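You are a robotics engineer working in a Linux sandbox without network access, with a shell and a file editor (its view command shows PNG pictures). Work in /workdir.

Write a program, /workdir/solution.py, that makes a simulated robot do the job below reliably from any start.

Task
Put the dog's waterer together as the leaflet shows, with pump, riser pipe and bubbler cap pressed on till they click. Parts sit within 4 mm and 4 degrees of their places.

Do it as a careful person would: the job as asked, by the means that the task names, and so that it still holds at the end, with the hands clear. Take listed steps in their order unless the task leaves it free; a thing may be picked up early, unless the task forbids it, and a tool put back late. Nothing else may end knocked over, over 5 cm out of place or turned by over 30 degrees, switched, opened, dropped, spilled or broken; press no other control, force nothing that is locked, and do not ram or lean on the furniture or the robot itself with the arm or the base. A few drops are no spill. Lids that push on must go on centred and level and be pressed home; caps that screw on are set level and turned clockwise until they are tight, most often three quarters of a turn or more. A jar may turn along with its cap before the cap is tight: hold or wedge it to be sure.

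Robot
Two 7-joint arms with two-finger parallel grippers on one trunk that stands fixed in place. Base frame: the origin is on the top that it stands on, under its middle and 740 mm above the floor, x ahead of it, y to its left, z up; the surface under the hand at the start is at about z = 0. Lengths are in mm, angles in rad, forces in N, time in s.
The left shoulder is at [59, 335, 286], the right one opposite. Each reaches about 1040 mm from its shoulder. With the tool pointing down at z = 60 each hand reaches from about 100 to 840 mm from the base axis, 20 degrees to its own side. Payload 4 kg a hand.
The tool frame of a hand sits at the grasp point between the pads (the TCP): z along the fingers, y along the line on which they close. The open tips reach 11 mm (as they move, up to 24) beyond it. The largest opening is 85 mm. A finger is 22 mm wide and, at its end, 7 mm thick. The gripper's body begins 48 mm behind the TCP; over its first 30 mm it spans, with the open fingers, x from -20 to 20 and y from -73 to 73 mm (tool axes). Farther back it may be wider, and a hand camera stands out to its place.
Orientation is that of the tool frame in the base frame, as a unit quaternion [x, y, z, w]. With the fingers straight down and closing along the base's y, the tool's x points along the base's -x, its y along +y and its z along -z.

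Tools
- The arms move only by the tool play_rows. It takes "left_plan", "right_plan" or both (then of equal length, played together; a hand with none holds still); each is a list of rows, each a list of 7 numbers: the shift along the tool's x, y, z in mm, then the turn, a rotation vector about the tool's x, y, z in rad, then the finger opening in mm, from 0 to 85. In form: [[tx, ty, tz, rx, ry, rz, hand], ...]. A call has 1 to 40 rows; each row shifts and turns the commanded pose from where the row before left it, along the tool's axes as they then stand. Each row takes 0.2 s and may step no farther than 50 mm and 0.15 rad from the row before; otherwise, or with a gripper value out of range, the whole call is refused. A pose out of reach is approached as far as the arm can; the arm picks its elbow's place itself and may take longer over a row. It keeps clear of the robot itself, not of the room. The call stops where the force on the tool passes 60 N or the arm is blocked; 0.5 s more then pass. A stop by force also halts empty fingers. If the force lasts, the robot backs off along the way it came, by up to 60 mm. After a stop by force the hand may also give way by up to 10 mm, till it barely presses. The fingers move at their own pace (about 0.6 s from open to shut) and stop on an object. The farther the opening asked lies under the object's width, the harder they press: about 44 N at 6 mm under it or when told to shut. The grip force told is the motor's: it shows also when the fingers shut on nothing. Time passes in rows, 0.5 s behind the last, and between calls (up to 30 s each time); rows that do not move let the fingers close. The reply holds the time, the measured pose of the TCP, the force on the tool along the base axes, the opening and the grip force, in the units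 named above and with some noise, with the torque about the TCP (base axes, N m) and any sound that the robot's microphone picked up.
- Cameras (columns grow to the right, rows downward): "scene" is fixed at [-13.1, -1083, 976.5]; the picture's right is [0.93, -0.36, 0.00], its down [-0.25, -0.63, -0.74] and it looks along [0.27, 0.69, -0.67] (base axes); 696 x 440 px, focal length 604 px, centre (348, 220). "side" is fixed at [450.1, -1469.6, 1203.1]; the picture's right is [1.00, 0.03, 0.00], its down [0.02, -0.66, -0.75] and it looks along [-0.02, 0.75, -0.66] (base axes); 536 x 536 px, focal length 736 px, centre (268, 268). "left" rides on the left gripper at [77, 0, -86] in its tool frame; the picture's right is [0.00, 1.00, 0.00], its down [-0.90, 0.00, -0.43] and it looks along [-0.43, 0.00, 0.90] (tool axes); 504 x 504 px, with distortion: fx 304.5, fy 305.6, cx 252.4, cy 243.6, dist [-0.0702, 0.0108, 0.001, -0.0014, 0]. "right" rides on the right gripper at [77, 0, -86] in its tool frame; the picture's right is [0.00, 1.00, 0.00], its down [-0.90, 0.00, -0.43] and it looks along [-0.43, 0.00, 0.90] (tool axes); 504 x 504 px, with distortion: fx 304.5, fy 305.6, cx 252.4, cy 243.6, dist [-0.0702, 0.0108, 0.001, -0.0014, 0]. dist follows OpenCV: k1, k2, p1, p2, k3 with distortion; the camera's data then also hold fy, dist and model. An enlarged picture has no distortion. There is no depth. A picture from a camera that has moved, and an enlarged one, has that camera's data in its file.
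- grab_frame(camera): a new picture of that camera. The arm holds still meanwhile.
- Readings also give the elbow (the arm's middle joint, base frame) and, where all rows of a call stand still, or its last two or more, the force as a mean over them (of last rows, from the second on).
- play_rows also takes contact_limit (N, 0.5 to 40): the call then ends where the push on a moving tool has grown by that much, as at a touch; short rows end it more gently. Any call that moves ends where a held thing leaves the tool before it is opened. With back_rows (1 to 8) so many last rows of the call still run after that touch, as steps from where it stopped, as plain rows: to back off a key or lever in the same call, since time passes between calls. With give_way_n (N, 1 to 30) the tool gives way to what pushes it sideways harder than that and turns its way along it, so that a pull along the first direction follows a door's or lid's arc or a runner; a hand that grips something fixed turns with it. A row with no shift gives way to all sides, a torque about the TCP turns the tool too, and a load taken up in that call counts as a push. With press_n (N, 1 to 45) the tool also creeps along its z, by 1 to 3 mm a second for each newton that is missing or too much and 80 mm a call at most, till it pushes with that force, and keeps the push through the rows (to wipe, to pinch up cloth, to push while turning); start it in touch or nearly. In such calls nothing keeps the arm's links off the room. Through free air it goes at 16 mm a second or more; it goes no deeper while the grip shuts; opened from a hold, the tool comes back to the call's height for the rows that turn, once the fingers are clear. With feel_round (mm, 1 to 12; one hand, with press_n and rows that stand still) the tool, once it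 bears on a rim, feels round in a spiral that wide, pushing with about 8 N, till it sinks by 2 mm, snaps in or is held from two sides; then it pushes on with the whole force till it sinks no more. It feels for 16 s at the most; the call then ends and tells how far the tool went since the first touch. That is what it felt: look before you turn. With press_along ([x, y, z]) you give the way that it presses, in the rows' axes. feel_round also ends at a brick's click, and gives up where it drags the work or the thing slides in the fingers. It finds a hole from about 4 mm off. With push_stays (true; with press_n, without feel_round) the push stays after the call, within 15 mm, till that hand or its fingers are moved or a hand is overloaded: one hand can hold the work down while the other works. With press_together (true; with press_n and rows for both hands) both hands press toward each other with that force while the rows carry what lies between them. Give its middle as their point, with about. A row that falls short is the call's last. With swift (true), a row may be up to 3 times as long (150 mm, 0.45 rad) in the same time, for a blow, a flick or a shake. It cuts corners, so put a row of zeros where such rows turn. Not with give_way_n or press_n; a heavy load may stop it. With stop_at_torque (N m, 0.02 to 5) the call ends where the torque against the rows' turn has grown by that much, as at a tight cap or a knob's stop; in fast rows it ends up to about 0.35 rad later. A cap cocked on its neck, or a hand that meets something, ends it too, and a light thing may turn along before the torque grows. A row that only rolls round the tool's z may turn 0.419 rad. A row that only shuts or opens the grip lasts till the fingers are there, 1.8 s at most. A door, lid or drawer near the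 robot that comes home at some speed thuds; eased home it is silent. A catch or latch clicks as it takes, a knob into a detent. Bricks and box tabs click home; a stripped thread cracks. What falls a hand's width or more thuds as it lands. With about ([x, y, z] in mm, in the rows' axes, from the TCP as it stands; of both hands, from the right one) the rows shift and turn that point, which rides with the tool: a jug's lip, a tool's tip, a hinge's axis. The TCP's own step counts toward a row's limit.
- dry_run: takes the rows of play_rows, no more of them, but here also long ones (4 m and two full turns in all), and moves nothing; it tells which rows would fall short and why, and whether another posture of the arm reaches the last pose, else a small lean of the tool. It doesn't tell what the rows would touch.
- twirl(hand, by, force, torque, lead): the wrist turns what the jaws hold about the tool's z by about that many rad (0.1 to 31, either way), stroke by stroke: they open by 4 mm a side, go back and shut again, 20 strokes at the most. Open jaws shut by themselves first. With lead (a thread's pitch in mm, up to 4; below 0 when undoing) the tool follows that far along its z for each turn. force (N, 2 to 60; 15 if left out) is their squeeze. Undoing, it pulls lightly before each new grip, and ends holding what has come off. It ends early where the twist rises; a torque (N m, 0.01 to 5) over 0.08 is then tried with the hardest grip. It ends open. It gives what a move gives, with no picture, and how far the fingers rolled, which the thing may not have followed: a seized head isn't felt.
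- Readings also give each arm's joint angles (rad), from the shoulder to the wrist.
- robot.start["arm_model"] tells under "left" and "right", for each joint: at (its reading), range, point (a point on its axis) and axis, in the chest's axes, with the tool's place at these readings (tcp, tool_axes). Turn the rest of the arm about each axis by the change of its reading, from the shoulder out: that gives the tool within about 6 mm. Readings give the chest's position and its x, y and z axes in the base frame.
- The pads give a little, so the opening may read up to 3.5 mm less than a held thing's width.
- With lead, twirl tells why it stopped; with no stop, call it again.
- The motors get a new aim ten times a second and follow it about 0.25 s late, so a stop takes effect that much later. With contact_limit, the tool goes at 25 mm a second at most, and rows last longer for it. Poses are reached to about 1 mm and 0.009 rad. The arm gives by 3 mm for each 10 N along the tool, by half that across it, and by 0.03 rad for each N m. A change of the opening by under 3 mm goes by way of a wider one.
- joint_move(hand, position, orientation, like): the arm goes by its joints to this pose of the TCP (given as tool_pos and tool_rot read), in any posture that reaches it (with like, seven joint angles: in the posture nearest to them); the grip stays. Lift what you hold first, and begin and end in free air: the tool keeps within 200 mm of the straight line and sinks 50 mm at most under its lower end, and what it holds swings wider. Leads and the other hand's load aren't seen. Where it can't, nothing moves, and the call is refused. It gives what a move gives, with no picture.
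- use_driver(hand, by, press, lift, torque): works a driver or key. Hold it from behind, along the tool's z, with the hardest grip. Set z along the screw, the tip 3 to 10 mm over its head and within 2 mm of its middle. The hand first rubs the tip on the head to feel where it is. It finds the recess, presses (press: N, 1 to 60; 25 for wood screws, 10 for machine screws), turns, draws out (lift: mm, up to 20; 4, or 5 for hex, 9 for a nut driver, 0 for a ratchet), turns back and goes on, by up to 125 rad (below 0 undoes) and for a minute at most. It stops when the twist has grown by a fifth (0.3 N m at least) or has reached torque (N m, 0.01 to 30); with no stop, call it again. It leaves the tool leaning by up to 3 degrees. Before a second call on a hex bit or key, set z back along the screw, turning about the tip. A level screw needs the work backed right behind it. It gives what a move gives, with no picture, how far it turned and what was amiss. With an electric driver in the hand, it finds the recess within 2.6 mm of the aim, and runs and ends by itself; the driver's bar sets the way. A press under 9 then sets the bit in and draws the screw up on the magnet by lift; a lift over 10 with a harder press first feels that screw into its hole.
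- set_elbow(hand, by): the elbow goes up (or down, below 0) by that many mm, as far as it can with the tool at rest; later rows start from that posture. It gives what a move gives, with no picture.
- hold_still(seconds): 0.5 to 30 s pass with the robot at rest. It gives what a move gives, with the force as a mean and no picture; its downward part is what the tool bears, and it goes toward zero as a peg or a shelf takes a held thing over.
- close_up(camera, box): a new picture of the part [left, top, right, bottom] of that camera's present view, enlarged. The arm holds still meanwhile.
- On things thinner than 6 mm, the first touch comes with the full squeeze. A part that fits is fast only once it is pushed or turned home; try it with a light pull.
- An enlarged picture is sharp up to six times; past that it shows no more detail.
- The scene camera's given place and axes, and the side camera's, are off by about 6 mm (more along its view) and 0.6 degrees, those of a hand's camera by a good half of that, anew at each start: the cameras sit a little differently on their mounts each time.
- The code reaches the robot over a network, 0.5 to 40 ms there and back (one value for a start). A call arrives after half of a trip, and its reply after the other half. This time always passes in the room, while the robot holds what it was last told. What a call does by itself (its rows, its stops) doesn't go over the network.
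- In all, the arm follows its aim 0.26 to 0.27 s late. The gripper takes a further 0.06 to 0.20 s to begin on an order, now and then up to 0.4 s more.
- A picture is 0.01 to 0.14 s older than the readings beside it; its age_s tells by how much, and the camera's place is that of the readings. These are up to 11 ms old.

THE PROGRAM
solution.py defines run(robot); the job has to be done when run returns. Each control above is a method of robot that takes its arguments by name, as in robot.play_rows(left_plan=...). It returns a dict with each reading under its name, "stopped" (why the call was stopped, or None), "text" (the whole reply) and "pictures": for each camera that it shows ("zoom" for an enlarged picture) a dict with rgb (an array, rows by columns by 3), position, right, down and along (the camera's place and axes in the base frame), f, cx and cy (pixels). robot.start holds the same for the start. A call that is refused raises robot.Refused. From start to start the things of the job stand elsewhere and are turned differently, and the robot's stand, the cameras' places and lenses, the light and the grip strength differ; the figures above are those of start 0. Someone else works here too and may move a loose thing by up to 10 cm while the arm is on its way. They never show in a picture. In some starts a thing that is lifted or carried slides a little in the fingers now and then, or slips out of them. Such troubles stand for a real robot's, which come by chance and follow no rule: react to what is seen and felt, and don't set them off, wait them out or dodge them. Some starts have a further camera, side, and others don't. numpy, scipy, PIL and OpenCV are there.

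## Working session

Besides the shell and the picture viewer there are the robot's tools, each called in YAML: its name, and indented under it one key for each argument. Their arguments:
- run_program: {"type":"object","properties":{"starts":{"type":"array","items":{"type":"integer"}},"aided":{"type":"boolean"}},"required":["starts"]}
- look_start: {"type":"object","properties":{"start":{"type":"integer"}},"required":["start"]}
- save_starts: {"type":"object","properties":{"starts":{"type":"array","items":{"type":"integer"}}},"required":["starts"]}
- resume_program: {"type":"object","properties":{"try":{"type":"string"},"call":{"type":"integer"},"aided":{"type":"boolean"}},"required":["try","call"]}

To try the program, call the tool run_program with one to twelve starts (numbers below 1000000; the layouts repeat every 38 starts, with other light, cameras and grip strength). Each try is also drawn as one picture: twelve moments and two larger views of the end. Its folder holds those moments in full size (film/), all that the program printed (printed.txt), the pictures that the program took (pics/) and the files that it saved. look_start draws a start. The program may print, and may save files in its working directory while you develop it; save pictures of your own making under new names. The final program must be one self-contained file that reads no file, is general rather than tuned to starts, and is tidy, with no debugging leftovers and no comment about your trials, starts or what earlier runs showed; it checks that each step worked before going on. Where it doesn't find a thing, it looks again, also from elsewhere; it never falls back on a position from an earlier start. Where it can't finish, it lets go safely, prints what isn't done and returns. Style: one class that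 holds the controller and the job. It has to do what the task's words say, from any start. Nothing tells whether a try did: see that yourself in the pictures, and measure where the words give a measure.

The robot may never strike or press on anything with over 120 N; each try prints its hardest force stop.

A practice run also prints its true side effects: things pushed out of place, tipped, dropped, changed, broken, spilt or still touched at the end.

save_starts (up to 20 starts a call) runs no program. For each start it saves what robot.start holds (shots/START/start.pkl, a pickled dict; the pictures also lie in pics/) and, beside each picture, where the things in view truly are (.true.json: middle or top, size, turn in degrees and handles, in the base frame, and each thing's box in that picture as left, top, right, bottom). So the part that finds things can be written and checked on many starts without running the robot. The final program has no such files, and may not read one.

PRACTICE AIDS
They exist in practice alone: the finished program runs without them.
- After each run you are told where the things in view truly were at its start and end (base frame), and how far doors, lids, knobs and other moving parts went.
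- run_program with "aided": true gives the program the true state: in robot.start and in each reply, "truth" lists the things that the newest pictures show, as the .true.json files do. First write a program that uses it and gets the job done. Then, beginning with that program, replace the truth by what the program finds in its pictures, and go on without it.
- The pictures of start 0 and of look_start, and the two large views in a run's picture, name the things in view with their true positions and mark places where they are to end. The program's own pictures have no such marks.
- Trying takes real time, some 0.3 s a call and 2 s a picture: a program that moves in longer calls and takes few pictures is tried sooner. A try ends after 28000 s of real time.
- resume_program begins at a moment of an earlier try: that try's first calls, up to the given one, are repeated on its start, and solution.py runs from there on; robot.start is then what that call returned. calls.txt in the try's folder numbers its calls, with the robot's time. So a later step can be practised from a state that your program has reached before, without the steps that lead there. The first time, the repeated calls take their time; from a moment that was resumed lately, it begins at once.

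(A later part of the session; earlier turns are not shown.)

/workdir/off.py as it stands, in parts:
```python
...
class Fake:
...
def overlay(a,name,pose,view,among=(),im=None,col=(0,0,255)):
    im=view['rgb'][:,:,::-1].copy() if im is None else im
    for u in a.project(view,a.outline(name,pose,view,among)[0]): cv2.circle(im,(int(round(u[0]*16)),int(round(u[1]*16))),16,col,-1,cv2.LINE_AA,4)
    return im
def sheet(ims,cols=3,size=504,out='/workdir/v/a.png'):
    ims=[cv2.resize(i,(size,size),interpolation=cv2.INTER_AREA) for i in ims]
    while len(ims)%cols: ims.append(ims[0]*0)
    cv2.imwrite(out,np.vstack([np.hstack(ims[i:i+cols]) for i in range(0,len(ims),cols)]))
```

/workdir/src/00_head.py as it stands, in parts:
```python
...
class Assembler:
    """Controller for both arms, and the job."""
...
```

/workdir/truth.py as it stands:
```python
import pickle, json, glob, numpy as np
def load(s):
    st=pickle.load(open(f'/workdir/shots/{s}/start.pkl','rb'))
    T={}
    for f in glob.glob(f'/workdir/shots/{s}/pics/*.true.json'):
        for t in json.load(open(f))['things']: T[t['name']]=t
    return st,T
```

View /workdir/runs/010_start0/film.png

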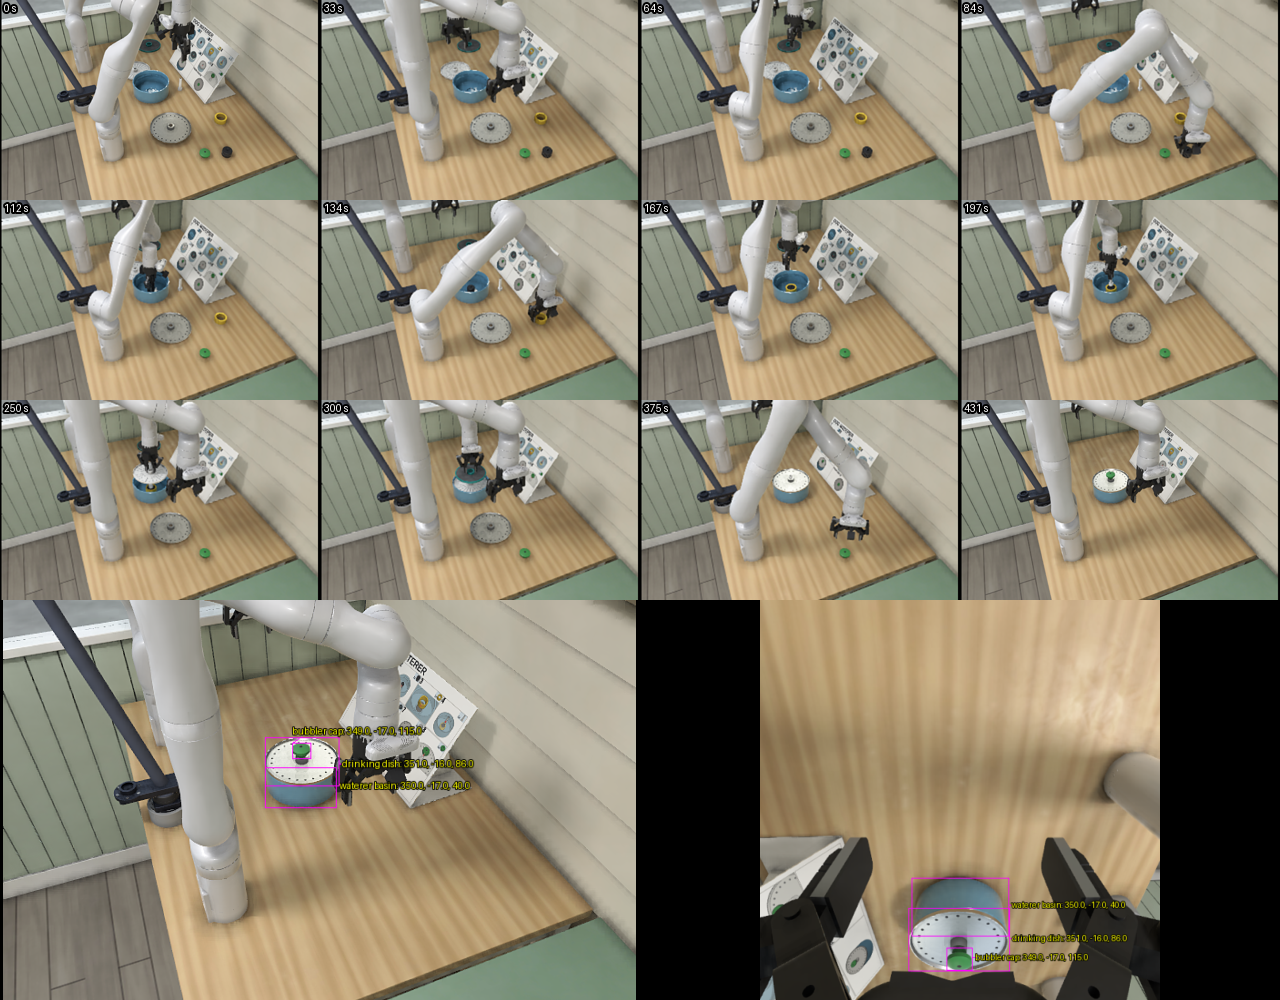

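```bash
cd /workdir && sed -n '131,400p' runs/010_start0/log.txt | grep -v 'play_ . 1 ' | sed -E "s/\('stopped', \"stopped in row ([0-9]+) [^\"]*\"\)/STOP\1/; s/ ez [0-9]+//; s/ t [0-9.]+//" | grep -E "=====|press_n|contact|foot|hand|placed|heard|tilt [1-9]" | cut -c1-170; grep -A12 '^67 play' runs/010_start0/full.txt | cut -c1-400; grep -A3 '^57 play' runs/010_start0/full.txt | cut -c1-500
```

```text
    in hand [ 0.45 -0.17 66.3 ]
    in hand [ 0.28 -0.11 66.65] [ -0.03   0.25 -57.3 ]
    in hand [ 0.54  0.03 66.57] [ -0.05   0.15 -57.3 ]
    foot [-0.14 -0.61 53.33]
147 play_ r 11 {'contact_limit': 5} [349.7, -17.1, 104.8] F [1.2, 0.4, -3.0] op 13.4 34.7 [STOP7, ('heard', 'snap'), ('stopped in row 7 (right hand)', "the force on the t
    foot [-0.14 -0.56 38.23]
    foot [-0.19 -0.54 38.33]
149 play_ r 6 {'press_n': 8} [349.7, -17.2, 104.9] F [-1.6, 0.6, 8.1] op 13.4 34.9 
    foot [-0.21 -0.49 38.33]
150 play_ r 6 {'press_n': 15} [349.8, -17.1, 104.8] F [-1.6, -1.5, 13.9] op 13.4 35.0 
    foot [-0.11 -0.39 38.23]
151 play_ r 6 {'press_n': 22} [349.8, -17.1, 104.8] F [-2.4, -2.4, 20.4] op 13.4 34.9 
    foot [-0.06 -0.27 38.23]
152 play_ r 6 {'press_n': 30} [349.8, -17.0, 104.7] F [-5.6, -4.7, 30.3] op 13.4 34.7 
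    foot [-0.06 -0.17 38.13]
153 play_ r 6 {'press_n': 38} [349.9, -17.0, 104.7] F [-7.1, -6.1, 40.3] op 13.4 34.7 
    foot [ 0.11 -0.34 38.13]
    in hand [ 0.12  0.08 66.41] [ -0.03  -0.12 -57.3 ]
    foot [-0.22  0.03 38.29]
156 play_ r 5 {'contact_limit': 5} [349.7, -17.2, 104.6] F [-0.3, 1.3, 0.5] op 13.4 34.4 [STOP2, ('stopped in row 2 (right hand)', "the force on the tool changed by as mu
    pull foot [-0.32 -0.03 38.19]
157 play_ r 4 {'press_n': 2} [349.7, -17.2, 104.7] F [0.3, 2.2, 2.3] op 13.4 34.8 
    foot [-0.32 -0.03 38.29]
    placed [-0.16 -0.01 38.29]
===== tray
176 play_ l 5 {'contact_limit': 6} [330.4, 195.4, 29.3] F [0.7, 0.0, 0.3] op 44.8 0.1 
    in hand [-0.41  0.33 29.2 ]
    in hand [-0.25  0.63 29.15] [ -0.19  -0.27 -57.3 ]
    in hand [-0.43  0.09 29.06] [ -0.06   0.07 -57.3 ]
    foot [  0.23  -0.03 116.54]
198 play_ l 24 {'contact_limit': 5} [350.1, -16.6, 87.2] F [1.7, 0.1, -0.9] op 27.4 43.0 [STOP23, ('stopped in row 23 (left hand)', "the force on the tool changed by as m
    foot [-0.79 -1.11 58.15]
    foot [-0.87 -0.99 58.65]
200 play_ l 6 {'press_n': 6} [350.1, -16.5, 87.2] F [-0.3, 0.1, 4.3] op 27.4 43.2 
    foot [-0.84 -1.03 58.15]
    in hand [-0.28  0.01 28.65] [ -0.14   0.09 -57.3 ]
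    foot [-0.66 -1.18 58.46]
    placed [ 0.77  0.73 65.6 ]
===== filter
220 play_ l 4 {'contact_limit': 6} [498.9, 427.3, 31.7] F [-0.2, -0.1, 0.2] op 56.7 0.0 
    in hand [-0.08  0.01 31.6 ]
    in hand [-0.27 -0.63 31.58] [  0.57   0.05 -57.3 ]
    in hand [-1.12  0.13 31.83] [  0.47   0.1  -57.3 ]
    foot [ -0.01   0.24 117.17]
241 play_ l 23 {'contact_limit': 5} [350.8, -16.9, 92.5] F [-0.4, -0.1, 0.3] op 39.8 43.2 [STOP21, ('stopped in row 21 (left hand)', "the force on the tool changed by as 
    foot [ 0.21 -0.17 60.66]
    foot [ 0.21 -0.27 60.66]
243 play_ l 6 {'press_n': 6} [350.9, -17.7, 92.5] F [-0.8, 1.1, 4.9] op 39.8 42.9 
    foot [ 0.36 -0.93 60.66]
    in hand [-1.32  0.23 31.79] [  0.83   0.02 -57.29]
    foot [ 0.21 -0.61 60.7 ]
    placed [ 0.52 -0.71 60.88]
===== dish
263 play_ r 6 {'contact_limit': 6} [345.3, -295.1, 32.5] F [0.1, -0.2, -1.0] op 48.1 0.0 
    in hand [-0.12  0.09 31.9 ]
    in hand [-0.08  0.23 32.26] [ -0.13  -0.41 -57.3 ]
    in hand [-0.09 -0.1  32.06] [ -0.07  -0.4  -57.3 ]
    foot [ -0.05  -0.01 117.54]
280 play_ r 18 {'contact_limit': 5} [350.9, -17.0, 106.0] F [0.5, 0.1, -2.2] op 33.7 42.7 [STOP17, ('stopped in row 17 (right hand)', "the force on the tool changed by as
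    foot [ 1.16  0.38 73.94]
    foot [ 1.26  0.38 73.84]
282 play_ r 6 {'press_n': 6} [351.0, -16.8, 105.8] F [-0.8, -1.8, 2.6] op 33.7 42.9 
    foot [ 1.26  0.58 73.74]
    in hand [-0.22  0.07 31.46] [  0.66  -0.59 -57.29]
    foot [ 1.04  0.53 74.34]
    placed [ 0.64  0.56 74.11]
===== cap
302 play_ r 6 {'contact_limit': 6} [419.1, -488.0, 27.3] F [-0.1, -0.5, 0.3] op 62.5 0.1 
    in hand [ 1.03  0.52 27.9 ]
    in hand [ 0.73  0.34 27.94] [  0.22  -0.06 -57.3 ]
    in hand [ 0.73  0.18 28.16] [  0.32   0.01 -57.3 ]
    foot [ -0.52   0.67 116.05]
326 play_ r 10 {'contact_limit': 5} [349.1, -16.0, 131.6] F [-1.2, 0.1, 0.7] op 45.5 42.8 [STOP7, ('stopped in row 7 (right hand)', "the force on the tool changed by as m
    foot [ -0.48   0.29 103.45]
    foot [ -0.36   0.35 103.45]
328 play_ r 6 {'press_n': 8} [349.4, -15.9, 131.3] F [-1.3, -2.5, 8.5] op 45.5 43.4 
    foot [ -0.16   0.45 103.15]
329 play_ r 6 {'press_n': 15} [349.1, -16.1, 130.4] F [-3.2, -4.3, 15.2] op 45.5 42.6 [('heard', 'snap')]
    foot [ -0.48   0.19 102.25]
330 play_ r 6 {'press_n': 22} [349.2, -16.0, 130.3] F [-3.5, -4.7, 21.7] op 45.5 43.4 
    foot [ -0.41   0.24 102.15]
331 play_ r 6 {'press_n': 30} [349.2, -15.9, 130.3] F [-4.2, -7.2, 30.0] op 45.5 43.6 
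    foot [ -0.41   0.34 102.15]
332 play_ r 6 {'press_n': 38} [350.2, -14.6, 129.6] F [-6.0, -6.2, 37.8] op 45.5 43.3 [('heard', 'pop')]
    foot [  0.67   1.67 101.45]
    fit#40 cap right mid [350.88 -15.17 114.86] moved [0.07 0.09 0.51] tilt 0.3 q 0.93 true [351.0, -15.0, 115.0] tilt 1
    in hand [ 0.71  0.06 27.64] [  0.3   -0.57 -57.3 ]
    foot [  0.82   1.79 101.96]
335 play_ r 5 {'contact_limit': 5} [349.9, -15.5, 130.1] F [0.2, 0.0, 2.4] op 45.5 42.4 [STOP2, ('stopped in row 2 (right hand)', "the force on the tool changed by as muc
    pull foot [  0.42   0.94 102.46]
336 play_ r 4 {'press_n': 2} [349.5, -15.3, 130.1] F [-0.9, -2.0, 2.6] op 45.5 43.2 
    foot [  0.12   1.09 102.46]
    placed [ -0.7   -0.04 101.94]
67 play_rows time_s: 116.0
left_tool_pos: [329.7, 300.0, 299.6]
left_tool_rot: [0.708, 0.706, -0.002, 0.001]
left_wrist_force: [0.0, -0.4, 0.0]
left_mean force: [-0.18, 0.17, 0.19]
left_moment: [0.02, 0.04, 0.01]
left_opening: 85.3
left_grip_force: 0.1
left_joint angles: [0.091, -0.065, -0.01, 1.948, -0.005, 1.26, -1.669]
left_elbow: [32.4, 338.5, 704.9]
right_tool_pos: [350.0, -17.3, 41.8]
right_tool_rot: [0.939, -0.343, 0.001, 0.0]
right_wrist_force: [2.7, -0.5, 0.2]
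57 play_rows time_s: 102.5
left_tool_pos: [329.8, 300.0, 299.6]
left_tool_rot: [0.708, 0.706, -0.002, 0.001]
left_wrist_force: [-0.4, 0.2, 0.1]
```

```bash
cd /workdir && for n in 57 67 147 332; do awk -v n=$n '$1 ~ /^[0-9]+$/ {p=($1==n)} p' runs/010_start0/full.txt | grep -v -E '^(left|right|chest|truth)' | cut -c1-600; done; sed -n '131,400p' runs/010_start0/log.txt | grep fit# | cut -c1-150; python - <<'E'
import pickle,cv2,numpy as np
st=pickle.load(open('/workdir/shots/0/start.pkl','rb')); print([k for k in st])
E
```

```text
57 play_rows time_s: 102.5
heard: snap
stopped in row 6 (right hand): the force on the tool changed by as much as was asked; the commanded pose now lies on the row's line, as far along as the tool got
67 play_rows time_s: 116.0
heard: snap
147 play_rows time_s: 200.0
heard: snap
stopped in row 7 (right hand): the force on the tool changed by as much as was asked; the commanded pose now lies on the row's line, as far along as the tool got
332 play_rows time_s: 418.0
heard: pop
    fit#13 pipe right mid [503.46 -54.04  38.  ] moved [-0.1  -0.22  0.  ] tilt 0.0 q 0.94 true [503.0, -54.0, 38.0] tilt 0
    fit#14 pipe right mid [504.03 -53.72 136.55] moved [-0.14  0.12 -0.35] tilt 0.2 q 0.96 true [504.0, -54.0, 137.0] tilt 0
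    fit#15 pipe right mid [349.48 -15.78 136.93] moved [ 0.09 -0.28  0.08] tilt 0.2 q 0.97 true [349.0, -15.0, 137.0] tilt 0
    fit#16 pipe right mid [349.92 -16.94  76.29] moved [-0.34  0.27  0.16] tilt 0.2 q 0.95 true [350.0, -17.0, 76.0] tilt 0
    fit#17 pipe right mid [349.87 -17.06  76.29] moved [0.16 0.02 0.01] tilt 0.1 q 0.96 true [350.0, -17.0, 76.0] tilt 0
    fit#18 tray left mid [329.97 195.16  10.  ] moved [-0.03  0.16  0.  ] tilt 0.0 q 0.85 true [330.0, 195.0, 10.0] tilt 0
    fit#19 tray left mid [330.14 194.96  10.  ] moved [ 0.17 -0.2   0.  ] tilt 0.0 q 0.81 true [330.0, 195.0, 10.0] tilt 0
    fit#20 tray left mid [331.55 193.9  137.95] moved [0.34 0.06 0.05] tilt 0.2 q 0.87 true [331.0, 194.0, 138.0] tilt 0
    fit#21 tray left mid [349.86 -16.72 138.04] moved [-0.52  0.24  0.09] tilt 0.2 q 0.85 true [350.0, -16.0, 138.0] tilt 0
    fit#22 tray left mid [349.4  -18.14  68.46] moved [0.04 0.16 0.41] tilt 0.3 q 0.62 true [349.0, -18.0, 68.0] tilt 0
    fit#23 tray left mid [350.75 -16.31  75.6 ] moved [1.42 1.9  7.15] tilt 0.3 q 0.68 true [349.0, -18.0, 68.0] tilt 0
    fit#24 filter left mid [498.42 427.24   9.  ] moved [-0.58 -0.76  0.  ] tilt 0.0 q 0.99 true [499.0, 428.0, 9.0] tilt 0
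    fit#25 filter left mid [498.37 427.03   9.  ] moved [-0.05 -0.21  0.  ] tilt 0.0 q 0.98 true [499.0, 428.0, 9.0] tilt 0
    fit#26 filter left mid [499.79 425.87 138.02] moved [0.27 0.61 0.02] tilt 0.3 q 0.94 true [500.0, 426.0, 138.0] tilt 0
    fit#27 filter left mid [350.83 -16.27 133.86] moved [-0.56  0.99 -0.26] tilt 0.3 q 0.94 true [351.0, -16.0, 134.0] tilt 0
    fit#28 filter left mid [350.23 -17.66  69.7 ] moved [-0.06  0.22  0.04] tilt 0.3 q 0.83 true [351.0, -18.0, 70.0] tilt 0
    fit#29 filter left mid [350.54 -17.77  69.88] moved [ 0.31 -0.1   0.18] tilt 0.3 q 0.99 true [351.0, -18.0, 70.0] tilt 0
    fit#30 dish right mid [ 344.62 -294.37   12.  ] moved [-0.38 -0.37  0.  ] tilt 0.0 q 1.0 true [345.0, -294.0, 12.0] tilt 0
    fit#31 dish right mid [ 344.44 -294.62   12.  ] moved [-0.18 -0.25  0.  ] tilt 0.0 q 1.0 true [345.0, -294.0, 12.0] tilt 0
    fit#32 dish right mid [ 345.77 -292.62  139.04] moved [-0.13 -0.07 -0.37] tilt 0.1 q 0.91 true [346.0, -292.0, 139.0] tilt 0
    fit#33 dish right mid [348.53 -17.71 139.04] moved [0.2  0.26 0.2 ] tilt 0.3 q 0.92 true [348.0, -18.0, 139.0] tilt 0
    fit#34 dish right mid [351.15 -16.56  86.34] moved [-0.21 -0.05  0.6 ] tilt 0.5 q 0.83 true [351.0, -16.0, 86.0] tilt 0
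    fit#35 dish right mid [350.73 -16.5   86.11] moved [-0.4   0.03 -0.23] tilt 0.4 q 0.93 true [351.0, -16.0, 86.0] tilt 0
    fit#36 cap right mid [ 419.11 -487.32   12.9 ] moved [0.11 0.68 0.  ] tilt 0.0 q 0.98 true [419.0, -488.0, 13.0] tilt 0
    fit#37 cap right mid [ 418.77 -487.38   12.9 ] moved [-0.34 -0.06  0.  ] tilt 0.0 q 1.0 true [419.0, -488.0, 13.0] tilt 0
    fit#38 cap right mid [ 420.24 -488.74  140.26] moved [ 0.3   0.17 -0.04] tilt 0.2 q 0.98 true [421.0, -489.0, 140.0] tilt 0
    fit#39 cap right mid [350.25 -16.47 141.54] moved [ 0.12  0.11 -0.22] tilt 0.6 q 0.95 true [350.0, -16.0, 142.0] tilt 0
    fit#40 cap right mid [350.88 -15.17 114.86] moved [0.07 0.09 0.51] tilt 0.3 q 0.93 true [351.0, -15.0, 115.0] tilt 1
    fit#41 cap right mid [349.34 -17.09 114.84] moved [-0.82 -1.13 -0.52] tilt 0.2 q 0.98 true [349.0, -17.0, 115.0] tilt 0
['stopped', 'text', 'time_s', 'left_tool_pos', 'left_tool_rot', 'left_wrist_force', 'left_moment', 'left_opening', 'left_grip_force', 'left_joint angles', 'left_elbow', 'right_tool_pos', 'right_tool_rot', 'right_wrist_force', 'right_moment', 'right_opening', 'right_grip_force', 'right_joint angles', 'right_elbow', 'chest position', 'chest axes', 'pictures', 'arm_model']
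```

```bash
cd /workdir && cat > dev_b.py <<'E'

def run(robot):
    h='right'; op=37.0
    def go(row,n=3,**k):
        r=robot.play_rows(right_plan=[[*row,0,0,0,op]]+[[0]*6+[op]]*n,**k)
        print(row,k or '',r['right_tool_pos'],r.get('right_mean force'),r['right_moment'],r.get('heard',''),r['stopped'] or '',[(t['name'][-5:],t['centre'][2]) for t in r.get('truth',[])][:0]); return r
    go([0,0,0])
    for k in range(9): r=go([0,0,-1])
    c=robot.grab_frame(camera='scene'); print([(t['name'][-5:],t['centre'],t['tilt']) for t in c['truth']])
    c=robot.grab_frame(camera='right'); print([(t['name'][-5:],t['centre'],t['tilt']) for t in c['truth']])
E
cp dev_b.py solution.py
```

```text
(no output)
```

resume_program:
  try: "010_start0"
  call: 329
  aided: true

```text
start 0: the program ran to its end; ended at 430 s after 12 calls; force stops 0; side effects: dogwell spout is still touched; picture: runs/011_start0/film.png
truly, at the start (base frame, mm): waterer basin middle [350.0, -17.0, 40.0], turned 98.0 degrees; foam ring middle [588.0, -333.0, 12.0], turned 70.0 degrees; filter tray middle [330.0, 195.0, 10.0], turned -90.0 degrees; carbon filter middle [499.0, 428.0, 9.0], turned 132.0 degrees; drinking dish middle [345.0, -294.0, 12.0], turned -53.0 degrees; waterer pump middle [510.0, -517.0, 21.0], turned 77.0 degrees; riser pipe middle [503.0, -54.0, 38.0], turned -17.0 degrees; bubbler cap middle [419.0, -488.0, 13.0], turned 169.0 degrees; dog waterer leaflet middle [658.0, 6.0, 133.0], turned -87.0 degrees
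truly, at the end (base frame, mm): waterer basin middle [350.0, -17.0, 40.0], turned 98.0 degrees; foam ring middle [351.0, -17.0, 25.0], turned 118.0 degrees; filter tray middle [351.0, -18.0, 68.0], turned -114.0 degrees; carbon filter middle [351.0, -18.0, 70.0], turned 69.0 degrees; drinking dish middle [351.0, -17.0, 86.0], turned -13.0 degrees; waterer pump middle [350.0, -17.0, 29.0], turned 147.0 degrees; riser pipe middle [350.0, -17.0, 76.0], turned -5.0 degrees; bubbler cap middle [350.0, -16.0, 118.0], turned -120.0 degrees; dog waterer leaflet middle [658.0, 6.0, 133.0], turned -87.0 degrees
[0, 0, 0]  [349.5, -16.3, 129.5] [-2.17, -3.43, 15.13] [-0.12, 0.18, -0.03]   []
[0, 0, -1]  [349.4, -16.3, 129.6] [-1.56, -2.55, 11.37] [-0.08, 0.2, 0.01]   []
[0, 0, -1]  [349.5, -16.3, 129.5] [-1.28, -2.41, 11.42] [-0.08, 0.21, -0.04]   []
[0, 0, -1]  [349.5, -16.3, 129.5] [-1.32, -2.1, 9.43] [-0.09, 0.21, 0.0]   []
[0, 0, -1]  [349.5, -16.4, 129.5] [-0.85, -1.84, 6.88] [-0.11, 0.14, 0.02]   []
[0, 0, -1]  [349.4, -16.4, 129.6] [-0.57, -1.35, 5.07] [-0.03, 0.12, 0.02]   []
[0, 0, -1]  [349.4, -16.5, 129.6] [-0.42, -0.8, 2.81] [-0.04, 0.12, -0.01]   []
[0, 0, -1]  [349.4, -16.5, 129.6] [0.26, -0.23, 0.35] [0.01, 0.09, 0.0]   []
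[0, 0, -1]  [349.5, -16.3, 129.6] [-0.38, -2.16, -1.85] [-0.08, 0.11, 0.03]   []
[0, 0, -1]  [349.9, -15.6, 132.0] [0.29, -0.16, -0.29] [0.0, -0.02, -0.02] pop, pop  []
[('basin', [350.0, -17.0, 40.0], 0), (' ring', [351.0, -17.0, 25.0], 0), (' tray', [351.0, -18.0, 68.0], 0), ('ilter', [351.0, -18.0, 70.0], 0), (' dish', [351.0, -17.0, 86.0], 0), (' pump', [350.0, -17.0, 29.0], 0), (' pipe', [350.0, -17.0, 76.0], 1), ('r cap', [350.0, -16.0, 118.0], 0), ('aflet', [658.0, 6.0, 133.0], 0)]
[('basin', [350.0, -17.0, 40.0], 0), (' ring', [351.0, -17.0, 25.0], 0), (' tray', [351.0, -18.0, 68.0], 0), ('ilter', [351.0, -18.0, 70.0], 0), (' dish', [351.0, -17.0, 86.0], 0), (' pump', [350.0, -17.0, 29.0], 0), (' pipe', [350.0, -17.0, 76.0], 1), ('r cap', [350.0, -16.0, 118.0], 0), ('aflet', [658.0, 6.0, 133.0], 0)]
```

resume_program:
  try: "010_start0"
  call: 336
  aided: true

```text
start 0: the program ran to its end; ended at 440 s after 12 calls; force stops 0; side effects: dogwell spout is still touched; picture: runs/012_start0/film.png
truly, at the start (base frame, mm): waterer basin middle [350.0, -17.0, 40.0], turned 98.0 degrees; foam ring middle [588.0, -333.0, 12.0], turned 70.0 degrees; filter tray middle [330.0, 195.0, 10.0], turned -90.0 degrees; carbon filter middle [499.0, 428.0, 9.0], turned 132.0 degrees; drinking dish middle [345.0, -294.0, 12.0], turned -53.0 degrees; waterer pump middle [510.0, -517.0, 21.0], turned 77.0 degrees; riser pipe middle [503.0, -54.0, 38.0], turned -17.0 degrees; bubbler cap middle [419.0, -488.0, 13.0], turned 169.0 degrees; dog waterer leaflet middle [658.0, 6.0, 133.0], turned -87.0 degrees
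truly, at the end (base frame, mm): waterer basin middle [350.0, -17.0, 40.0], turned 98.0 degrees; drinking dish middle [351.0, -17.0, 86.0], turned -13.0 degrees; riser pipe middle [349.0, -17.0, 83.0], turned -5.0 degrees; bubbler cap middle [349.0, -16.0, 122.0], turned -120.0 degrees; dog waterer leaflet middle [658.0, 6.0, 133.0], turned -87.0 degrees
[0, 0, 0]  [350.0, -15.8, 129.1] [0.27, -0.39, 2.5] [-0.01, -0.03, -0.03]   []
[0, 0, -1]  [349.4, -15.6, 129.0] [0.68, -0.33, 0.35] [0.0, -0.08, 0.0]   []
[0, 0, -1]  [349.2, -16.4, 129.9] [0.61, 0.25, 0.95] [0.13, -0.08, 0.01]   []
[0, 0, -1]  [349.3, -16.3, 130.1] [0.35, 1.1, 0.81] [0.05, -0.03, 0.0]   []
[0, 0, -1]  [349.5, -16.0, 130.7] [0.61, 0.79, -1.28] [0.09, -0.03, 0.01]   []
[0, 0, -1]  [349.4, -16.5, 132.3] [0.22, 0.54, -0.68] [0.36, -0.23, -0.02]   []
[0, 0, -1]  [349.4, -16.3, 132.8] [0.04, 0.22, -1.05] [0.0, -0.01, 0.03]   []
[0, 0, -1]  [349.2, -16.3, 134.2] [-0.18, 0.11, -1.24] [-0.05, 0.03, 0.0]   []
[0, 0, -1]  [349.4, -16.4, 135.0] [-0.07, -0.1, -1.2] [-0.02, 0.0, 0.04]   []
[0, 0, -1]  [349.0, -16.2, 135.7] [0.1, -0.08, -2.13] [0.0, -0.02, -0.01]   []
[('basin', [350.0, -17.0, 40.0], 0), (' dish', [351.0, -17.0, 86.0], 0), ('r cap', [349.0, -17.0, 122.0], 1), ('aflet', [658.0, 6.0, 133.0], 0)]
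[('basin', [350.0, -17.0, 40.0], 0), (' dish', [351.0, -17.0, 86.0], 0), (' pipe', [349.0, -17.0, 83.0], 1), ('r cap', [349.0, -16.0, 122.0], 1), ('aflet', [658.0, 6.0, 133.0], 0)]
```

```bash
cd /workdir && awk '$1 ~ /^[0-9]+$/ {n=$1" "$2} /^heard/ {print n, $0}' runs/010_start0/full.txt; grep -A8 '^64 \|^65 ' runs/010_start0/full.txt | cut -c1-200 | tail -12
cat > dev_b.py <<'E'
import numpy as np
from scipy.spatial.transform import Rotation
def run(robot):
    h='right'; op=37.0; S={'r':robot.start}
    def go(v,n=3,**k):
        R=Rotation.from_quat(S['r']['right_tool_rot']).as_matrix(); row=(np.array(v,float)@R).tolist()
        r=robot.play_rows(right_plan=[[*row,0,0,0,op]]+[[0]*6+[op]]*n,**k); S['r']=r
        print(np.round(v,1).tolist(),k or '',r['right_tool_pos'],r.get('right_mean force'),r['right_moment'],r.get('heard',''),r['stopped'] or ''); return r
    def force(goal,n):
        for i in range(n):
            F=np.array(S['r']['right_mean force']); r=go(np.clip((F-goal)*[.2,.2,.35],-1.5,1.5))
            if 'pop' in r.get('heard',''): return
    go([0,0,0]); force(np.array([0,0,5.]),4)
    for k in range(1,9):
        r=go([.6,0,0])
        if 'pop' in r.get('heard',''): break
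    force(np.array([0,0,3.]),3)
    for F in (6,10,14,18,22): force(np.array([0,0,F]),2)
E
cp dev_b.py solution.py
```

```text
57 play_rows heard: snap
66 play_rows heard: pop
67 play_rows heard: snap
147 play_rows heard: snap
329 play_rows heard: snap
332 play_rows heard: pop
left_grip_force: 0.0
left_joint angles: [0.091, -0.065, -0.01, 1.948, -0.005, 1.26, -1.669]
--
65 close_up 2.20 times; it has an f, cx and cy of its own
66 play_rows time_s: 114.7
left_tool_pos: [329.8, 300.0, 299.6]
left_tool_rot: [0.708, 0.706, -0.002, 0.001]
left_wrist_force: [-0.5, 1.2, 0.4]
left_moment: [0.03, 0.03, -0.02]
left_opening: 85.3
left_grip_force: 0.1
left_joint angles: [0.093, -0.065, -0.01, 1.948, -0.005, 1.26, -1.669]
```

resume_program:
  try: "010_start0"
  call: 329

```text
start 0: the program ran to its end; ended at 452 s after 26 calls; force stops 0; side effects: dogwell spout is still touched; picture: runs/013_start0/film.png
truly, at the start (base frame, mm): waterer basin middle [350.0, -17.0, 40.0], turned 98.0 degrees; foam ring middle [588.0, -333.0, 12.0], turned 70.0 degrees; filter tray middle [330.0, 195.0, 10.0], turned -90.0 degrees; carbon filter middle [499.0, 428.0, 9.0], turned 132.0 degrees; drinking dish middle [345.0, -294.0, 12.0], turned -53.0 degrees; waterer pump middle [510.0, -517.0, 21.0], turned 77.0 degrees; riser pipe middle [503.0, -54.0, 38.0], turned -17.0 degrees; bubbler cap middle [419.0, -488.0, 13.0], turned 169.0 degrees; dog waterer leaflet middle [658.0, 6.0, 133.0], turned -87.0 degrees
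truly, at the end (base frame, mm): waterer basin middle [350.0, -17.0, 40.0], turned 98.0 degrees; drinking dish middle [351.0, -17.0, 86.0], turned -13.0 degrees; bubbler cap middle [350.0, -17.0, 115.0], turned -120.0 degrees; dog waterer leaflet middle [658.0, 6.0, 133.0], turned -87.0 degrees
[0, 0, 0]  [349.5, -16.3, 129.5] [-2.17, -3.43, 15.13] [-0.12, 0.18, -0.03]  
[-0.4, -0.7, 1.5]  [349.3, -16.5, 129.6] [-1.02, -1.3, 10.93] [-0.06, 0.19, 0.0]  
[-0.2, -0.3, 1.5]  [349.3, -16.6, 129.6] [-0.4, -0.56, 8.84] [-0.03, 0.18, -0.04]  
[-0.1, -0.1, 1.3]  [349.3, -16.6, 129.6] [-0.22, -0.14, 6.7] [-0.04, 0.18, 0.0]  
[-0.0, -0.0, 0.6]  [349.2, -16.6, 129.6] [1.86, 0.02, 4.3] [-0.04, 0.1, -0.02]  
[0.6, 0.0, 0.0]  [349.4, -16.5, 129.6] [-0.27, -0.83, 5.18] [-0.05, 0.11, -0.01]  
[0.6, 0.0, 0.0]  [349.6, -16.5, 129.5] [-1.8, -0.72, 4.95] [-0.06, 0.17, -0.02]  
[0.6, 0.0, 0.0]  [349.6, -16.5, 129.5] [-1.48, -0.62, 5.09] [-0.04, 0.15, -0.02]  
[0.6, 0.0, 0.0]  [349.9, -16.4, 129.5] [-3.79, -1.48, 6.22] [-0.04, 0.16, -0.02]  
[0.6, 0.0, 0.0]  [349.9, -16.4, 129.5] [-4.09, -1.87, 6.07] [-0.04, 0.17, 0.0]  
[0.6, 0.0, 0.0]  [350.0, -16.4, 129.5] [-5.62, -1.63, 6.32] [-0.08, 0.19, -0.06]  
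[0.6, 0.0, 0.0]  [350.0, -16.4, 129.5] [-5.76, -1.64, 6.68] [-0.1, 0.19, -0.02]  
[0.6, 0.0, 0.0]  [351.6, -16.3, 129.3] [-4.49, -1.41, 6.71] [-0.12, 0.35, 0.03] pop 
[-0.9, -0.3, 1.3]  [351.5, -16.7, 129.3] [-3.35, -0.24, 3.86] [-0.06, 0.32, -0.01]  
[-0.7, -0.0, 0.3]  [351.6, -17.1, 129.4] [-2.2, -0.21, 1.37] [-0.04, 0.25, -0.05]  
[-0.4, -0.0, -0.6]  [351.7, -17.2, 129.4] [-3.04, 0.23, 0.95] [-0.02, 0.23, 0.0]  
[-0.6, 0.0, -1.5]  [351.2, -17.0, 129.2] [-2.71, -0.02, 4.36] [-0.1, 0.17, 0.01]  
[-0.5, -0.0, -0.6]  [351.1, -16.8, 129.2] [-2.55, -0.55, 6.63] [-0.13, 0.18, -0.06]  
[-0.5, -0.1, -1.2]  [351.1, -16.8, 129.2] [-2.57, -0.55, 6.13] [-0.11, 0.17, 0.01]  
[-0.5, -0.1, -1.4]  [350.8, -16.9, 129.1] [-2.81, -0.39, 10.17] [-0.15, 0.21, 0.0]  
[-0.6, -0.1, -1.3]  [350.5, -16.8, 129.1] [-1.78, -0.92, 12.19] [-0.22, 0.2, -0.01]  
[-0.4, -0.2, -0.6]  [350.5, -16.7, 129.1] [-2.08, -1.63, 14.15] [-0.2, 0.18, 0.01]  
[-0.4, -0.3, -1.3]  [350.4, -16.9, 129.0] [-1.9, -0.64, 15.43] [-0.2, 0.2, -0.01]  
[-0.4, -0.1, -0.9]  [350.4, -16.9, 129.0] [-2.02, -1.16, 17.94] [-0.21, 0.24, -0.01]  
[-0.4, -0.2, -1.4]  [350.0, -16.8, 129.2] [-1.11, -1.15, 21.13] [-0.23, 0.22, 0.01]  
[-0.2, -0.2, -0.3]  [349.9, -16.8, 129.2] [-1.38, -0.92, 21.36] [-0.24, 0.22, 0.02]
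```

```bash
cd /workdir && python - <<'E'
s=open('dev_b.py').read()
s=s[:s.index("    go([0,0,0]); force")]+'''    go([0,0,0]); go([-.7,-1,4])
    for k in range(1,9):
        r=go([1.5,0,0])
        if 'pop' in r.get('heard',''): break
    go([-3,0,0]); force(np.array([0,0,2.]),3)
    go([0,0,2]); go([0,0,1])
    p=S['r']['right_tool_pos']; go([349.3-p[0],-16.6-p[1],0])
    c=robot.grab_frame(camera='right'); print([(t['name'][-5:],t['centre'],t['tilt']) for t in c['truth']])
    for k in range(12):
        F=np.array(S['r']['right_mean force']); r=go([.15*F[0],.15*F[1],-1])
        if 'snap' in r.get('heard',''): break
'''
open('dev_b.py','w').write(s)
E
cp dev_b.py solution.py
```

```text
(no output)
```

resume_program:
  try: "010_start0"
  call: 329
  aided: true

```text
start 0: the program ran to its end; ended at 450 s after 26 calls; force stops 0; side effects: dogwell spout is still touched; picture: runs/014_start0/film.png
truly, at the start (base frame, mm): waterer basin middle [350.0, -17.0, 40.0], turned 98.0 degrees; foam ring middle [588.0, -333.0, 12.0], turned 70.0 degrees; filter tray middle [330.0, 195.0, 10.0], turned -90.0 degrees; carbon filter middle [499.0, 428.0, 9.0], turned 132.0 degrees; drinking dish middle [345.0, -294.0, 12.0], turned -53.0 degrees; waterer pump middle [510.0, -517.0, 21.0], turned 77.0 degrees; riser pipe middle [503.0, -54.0, 38.0], turned -17.0 degrees; bubbler cap middle [419.0, -488.0, 13.0], turned 169.0 degrees; dog waterer leaflet middle [658.0, 6.0, 133.0], turned -87.0 degrees
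truly, at the end (base frame, mm): waterer basin middle [350.0, -17.0, 40.0], turned 98.0 degrees; drinking dish middle [351.0, -17.0, 86.0], turned -13.0 degrees; bubbler cap middle [350.0, -17.0, 115.0], turned -120.0 degrees; dog waterer leaflet middle [658.0, 6.0, 133.0], turned -87.0 degrees
[0, 0, 0]  [349.5, -16.3, 129.5] [-2.17, -3.43, 15.13] [-0.12, 0.18, -0.03]  
[-0.7, -1.0, 4.0]  [349.3, -16.6, 129.6] [0.06, -0.33, 4.82] [-0.03, 0.13, 0.0]  
[1.5, 0.0, 0.0]  [349.5, -16.5, 129.6] [-1.53, -0.72, 5.35] [-0.02, 0.15, 0.0]  
[1.5, 0.0, 0.0]  [349.8, -16.5, 129.6] [-3.71, -0.29, 7.86] [-0.07, 0.25, -0.02]  
[1.5, 0.0, 0.0]  [350.0, -16.4, 129.6] [-5.81, -1.3, 8.34] [-0.02, 0.24, -0.01]  
[1.5, 0.0, 0.0]  [351.6, -16.4, 129.4] [-5.05, -0.75, 8.8] [-0.08, 0.42, -0.02] pop 
[-3, 0, 0]  [350.5, -16.8, 128.9] [-2.0, -0.54, 6.98] [-0.08, 0.16, 0.0]  
[-0.4, -0.1, 1.5]  [350.6, -16.7, 129.0] [-1.5, -0.05, 3.56] [-0.08, 0.13, 0.0]  
[-0.3, -0.0, 0.5]  [350.6, -16.7, 129.0] [-1.82, -0.22, 3.61] [-0.06, 0.15, 0.0]  
[-0.4, -0.0, 0.6]  [350.5, -17.0, 129.0] [-1.35, 0.08, 0.54] [0.01, 0.07, -0.03]  
[0, 0, 2]  [350.3, -16.9, 130.8] [-0.33, -0.07, -0.89] [0.02, 0.08, -0.03]  
[0, 0, 1]  [350.1, -16.9, 132.1] [-0.47, 0.09, -0.96] [-0.03, 0.08, 0.02]  
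[-0.8, 0.3, 0.0]  [350.1, -17.0, 131.6] [-0.06, -0.2, -1.09] [0.02, 0.0, 0.0]  
[('basin', [350.0, -17.0, 40.0], 0), (' dish', [351.0, -17.0, 86.0], 0), ('r cap', [350.0, -17.0, 118.0], 0), ('aflet', [658.0, 6.0, 133.0], 0)]
[-0.0, -0.0, -1.0]  [350.1, -16.8, 130.6] [-0.2, -0.49, -0.56] [0.0, 0.03, 0.03]  
[-0.0, -0.1, -1.0]  [350.1, -16.8, 130.6] [0.02, -0.13, -0.42] [-0.04, 0.01, -0.01]  
[0.0, -0.0, -1.0]  [350.1, -16.8, 130.3] [0.13, -0.32, 2.12] [-0.04, 0.03, 0.0]  
[0.0, -0.0, -1.0]  [350.1, -16.7, 129.2] [0.1, 0.23, 3.06] [-0.05, -0.03, 0.03]  
[0.0, 0.0, -1.0]  [350.1, -16.6, 129.1] [-0.58, -0.26, 5.09] [-0.08, 0.08, -0.01]  
[-0.1, -0.0, -1.0]  [350.1, -16.5, 129.1] [-0.41, -0.36, 5.24] [-0.06, 0.06, 0.0]  
[-0.1, -0.1, -1.0]  [350.1, -16.7, 129.1] [-0.17, 0.02, 7.1] [-0.07, 0.1, -0.03]  
[-0.0, 0.0, -1.0]  [350.2, -16.6, 129.1] [-0.89, -0.34, 11.11] [-0.12, 0.12, -0.01]  
[-0.1, -0.1, -1.0]  [350.2, -16.6, 129.1] [-0.91, -0.79, 10.91] [-0.09, 0.12, -0.01]  
[-0.1, -0.1, -1.0]  [350.2, -16.5, 129.1] [-1.6, -1.14, 15.07] [-0.15, 0.18, -0.03]  
[-0.2, -0.2, -1.0]  [350.1, -16.7, 129.0] [-1.75, -0.58, 17.0] [-0.17, 0.24, -0.01]  
[-0.3, -0.1, -1.0]  [349.9, -16.6, 129.0] [-0.8, -1.06, 18.77] [-0.21, 0.16, 0.02]
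```

```bash
cd /workdir && python - <<'E'
s=open('dev_b.py').read()
s=s[:s.index("    go([0,0,2]); go")]+'''    def down(n,d=1):
        for k in range(n):
            F=np.array(S['r']['right_mean force']); r=go([.2*F[0],.2*F[1],-d])
            if 'snap' in r.get('heard',''): return True
    def centre():
        p=S['r']['right_tool_pos']; go([349.3-p[0],-16.6-p[1],0])
    go([0,0,7],12); centre()
    c=robot.grab_frame(camera='scene'); print([(t['name'][-5:],t['centre'],t['tilt']) for t in c['truth']])
    if not down(9,2):
        r=robot.play_rows(right_plan=[[0]*6+[62]]*4); print(r.get('heard'),r['right_tool_pos'])
        r=robot.hold_still(seconds=2); print(r.get('heard'))
'''
s=s.replace("print(np.round(v,1)","(r.get('heard') or v[2]<0 or n>3) and print(np.round(v,1)")
open('dev_b.py','w').write(s)
E
cp dev_b.py solution.py
```

```text
(no output)
```

resume_program:
  try: "010_start0"
  call: 329
  aided: true

```text
start 0: the program ran to its end; ended at 452 s after 24 calls; force stops 0; side effects: none; picture: runs/015_start0/film.png
truly, at the start (base frame, mm): waterer basin middle [350.0, -17.0, 40.0], turned 98.0 degrees; foam ring middle [588.0, -333.0, 12.0], turned 70.0 degrees; filter tray middle [330.0, 195.0, 10.0], turned -90.0 degrees; carbon filter middle [499.0, 428.0, 9.0], turned 132.0 degrees; drinking dish middle [345.0, -294.0, 12.0], turned -53.0 degrees; waterer pump middle [510.0, -517.0, 21.0], turned 77.0 degrees; riser pipe middle [503.0, -54.0, 38.0], turned -17.0 degrees; bubbler cap middle [419.0, -488.0, 13.0], turned 169.0 degrees; dog waterer leaflet middle [658.0, 6.0, 133.0], turned -87.0 degrees
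truly, at the end (base frame, mm): waterer basin middle [350.0, -17.0, 40.0], turned 98.0 degrees; drinking dish middle [351.0, -17.0, 86.0], turned -13.0 degrees; bubbler cap middle [350.0, -17.0, 115.0], turned -120.0 degrees; dog waterer leaflet middle [658.0, 6.0, 133.0], turned -87.0 degrees
[1.5, 0.0, 0.0]  [351.6, -16.4, 129.4] [-5.07, -0.77, 8.93] [-0.09, 0.42, -0.02] pop 
[0, 0, 7]  [350.3, -16.8, 135.5] [-0.03, -0.08, -1.03] [0.02, -0.01, 0.02]  
[('basin', [350.0, -17.0, 40.0], 0), (' dish', [351.0, -17.0, 86.0], 0), ('r cap', [350.0, -17.0, 121.0], 0), ('aflet', [658.0, 6.0, 133.0], 0)]
[-0.0, -0.0, -2.0]  [349.5, -16.6, 133.0] [0.21, -0.05, -1.21] [0.03, -0.02, -0.01]  
[0.0, -0.0, -2.0]  [348.9, -17.2, 130.4] [0.26, 0.34, -0.65] [-0.01, 0.0, 0.02]  
[0.1, 0.1, -2.0]  [349.0, -17.1, 130.1] [-0.32, -0.12, 1.66] [0.0, 0.03, 0.0]  
[-0.1, -0.0, -2.0]  [349.5, -16.7, 129.1] [-0.21, 0.19, 2.9] [-0.03, 0.05, 0.01]  
[-0.0, 0.0, -2.0]  [349.6, -16.6, 129.0] [-0.75, -1.2, 7.56] [-0.11, 0.1, 0.03]  
[-0.2, -0.2, -2.0]  [349.7, -16.4, 129.0] [-1.72, -1.29, 11.64] [-0.17, 0.14, 0.0]  
[-0.3, -0.3, -2.0]  [349.7, -16.4, 129.0] [-1.58, -1.35, 15.22] [-0.16, 0.18, -0.02]  
[-0.3, -0.3, -2.0]  [349.9, -16.2, 128.9] [-2.05, -1.86, 19.02] [-0.21, 0.27, 0.02]  
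[-0.4, -0.4, -2.0]  [349.7, -16.2, 128.9] [-1.6, -2.04, 23.32] [-0.25, 0.22, 0.02]  
None [349.6, -16.0, 129.2]
None
```

```bash
cd /workdir && python - <<'E'
s=open('dev_b.py').read()
s=s[:s.index("    c=robot.grab")]+'''    down(8,2)
    S['all']=1
    for k in range(6):
        F=np.array(S['r']['right_mean force']); r=go([.2*F[0],.2*F[1],2 if F[2]>5 else 1],4)
    for k in range(7):
        F=np.array(S['r']['right_mean force']); r=go([.2*F[0],.2*F[1],.7],4)
'''
s=s.replace("or v[2]<0 or n>3","or n>3")
open('dev_b.py','w').write(s)
E
cp dev_b.py solution.py
```

```text
(no output)
```

resume_program:
  try: "010_start0"
  call: 329

```text
start 0: the program ran to its end; ended at 466 s after 33 calls; force stops 0; side effects: dogwell spout is still touched; picture: runs/016_start0/film.png
truly, at the start (base frame, mm): waterer basin middle [350.0, -17.0, 40.0], turned 98.0 degrees; foam ring middle [588.0, -333.0, 12.0], turned 70.0 degrees; filter tray middle [330.0, 195.0, 10.0], turned -90.0 degrees; carbon filter middle [499.0, 428.0, 9.0], turned 132.0 degrees; drinking dish middle [345.0, -294.0, 12.0], turned -53.0 degrees; waterer pump middle [510.0, -517.0, 21.0], turned 77.0 degrees; riser pipe middle [503.0, -54.0, 38.0], turned -17.0 degrees; bubbler cap middle [419.0, -488.0, 13.0], turned 169.0 degrees; dog waterer leaflet middle [658.0, 6.0, 133.0], turned -87.0 degrees
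truly, at the end (base frame, mm): waterer basin middle [350.0, -17.0, 40.0], turned 98.0 degrees; drinking dish middle [351.0, -17.0, 86.0], turned -13.0 degrees; bubbler cap middle [349.0, -17.0, 119.0], turned -120.0 degrees; dog waterer leaflet middle [658.0, 6.0, 133.0], turned -87.0 degrees
[1.5, 0.0, 0.0]  [351.6, -16.4, 129.4] [-5.08, -0.76, 8.93] [-0.08, 0.41, -0.02] pop 
[0, 0, 7]  [350.6, -17.1, 135.5] [-0.03, -0.08, -1.04] [0.02, -0.01, 0.02]  
[-0.4, -0.3, 2.0]  [349.4, -16.5, 129.0] [-0.73, -0.8, 16.87] [-0.17, 0.15, 0.02]  
[-0.1, -0.2, 2.0]  [349.2, -16.7, 129.1] [0.44, 0.03, 12.64] [-0.1, 0.1, 0.01]  
[0.1, 0.0, 2.0]  [349.3, -17.1, 129.1] [-0.01, 1.15, 8.66] [0.0, 0.05, 0.0]  
[-0.0, 0.2, 2.0]  [349.3, -17.9, 129.2] [0.38, 1.36, 4.6] [0.05, 0.02, 0.02]  
[0.1, 0.3, 1.0]  [348.9, -17.8, 129.2] [1.51, 1.15, 2.48] [0.1, -0.12, -0.02]  
[0.3, 0.2, 1.0]  [349.0, -17.7, 129.2] [0.68, 0.59, 0.32] [0.03, -0.02, 0.02]  
[0.1, 0.1, 0.7]  [349.0, -17.7, 129.2] [0.45, 0.36, -0.22] [0.01, -0.06, -0.01]  
[0.1, 0.1, 0.7]  [348.8, -17.5, 130.5] [0.45, 0.07, -0.69] [-0.01, -0.04, -0.01]  
[0.1, 0.0, 0.7]  [349.0, -17.5, 131.1] [0.5, 0.34, -1.08] [0.01, 0.0, -0.01]  
[0.1, 0.1, 0.7]  [349.1, -16.5, 131.5] [-0.03, -0.43, -0.74] [0.02, 0.02, 0.0]  
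[-0.0, -0.1, 0.7]  [349.1, -16.5, 131.6] [0.02, -0.24, -1.3] [0.0, 0.0, 0.0]  
[0.0, -0.0, 0.7]  [349.0, -16.9, 132.5] [-0.03, 0.32, -1.15] [-0.03, 0.0, 0.01]  
[-0.0, 0.1, 0.7]  [348.6, -17.2, 133.3] [0.14, 0.04, -1.05] [0.01, 0.03, -0.02]
```

```bash
cd /workdir && cat >> off.py <<'E'
def fits(run):
    F=pickle.load(open(glob.glob(f'/workdir/runs/{run}/fits.pkl')[0],'rb'))
    for f in F:
        for v in f['views']:
            if v.get('png') is not None: v['rgb']=cv2.imdecode(v['png'],1)
    return F
def blank():
    return Assembler(Fake(load(0)[0]))
def show(run,items,cols=3,size=504,mark=True):
    F=fits(run); a=blank(); ims=[]
    for it in items:
        i,k=it if isinstance(it,tuple) else (it,0); f=F[i]; a.mount=f['mount']; v=f['views'][k]
        im=overlay(a,f['name'],f['result'],v,f['kw'].get('among',())) if mark else v['rgb'][:,:,::-1].copy()
        cv2.putText(im,f"{i} {f['name']}",(5,25),0,.8,(0,255,255),2); ims.append(im)
    sheet(ims,cols,size)
E
python -c "
from off import *
show('010_start0',[3,9,15,(21,1),(27,1),(33,1),22,23,39],size=420)"
```

```text
(no output)
```

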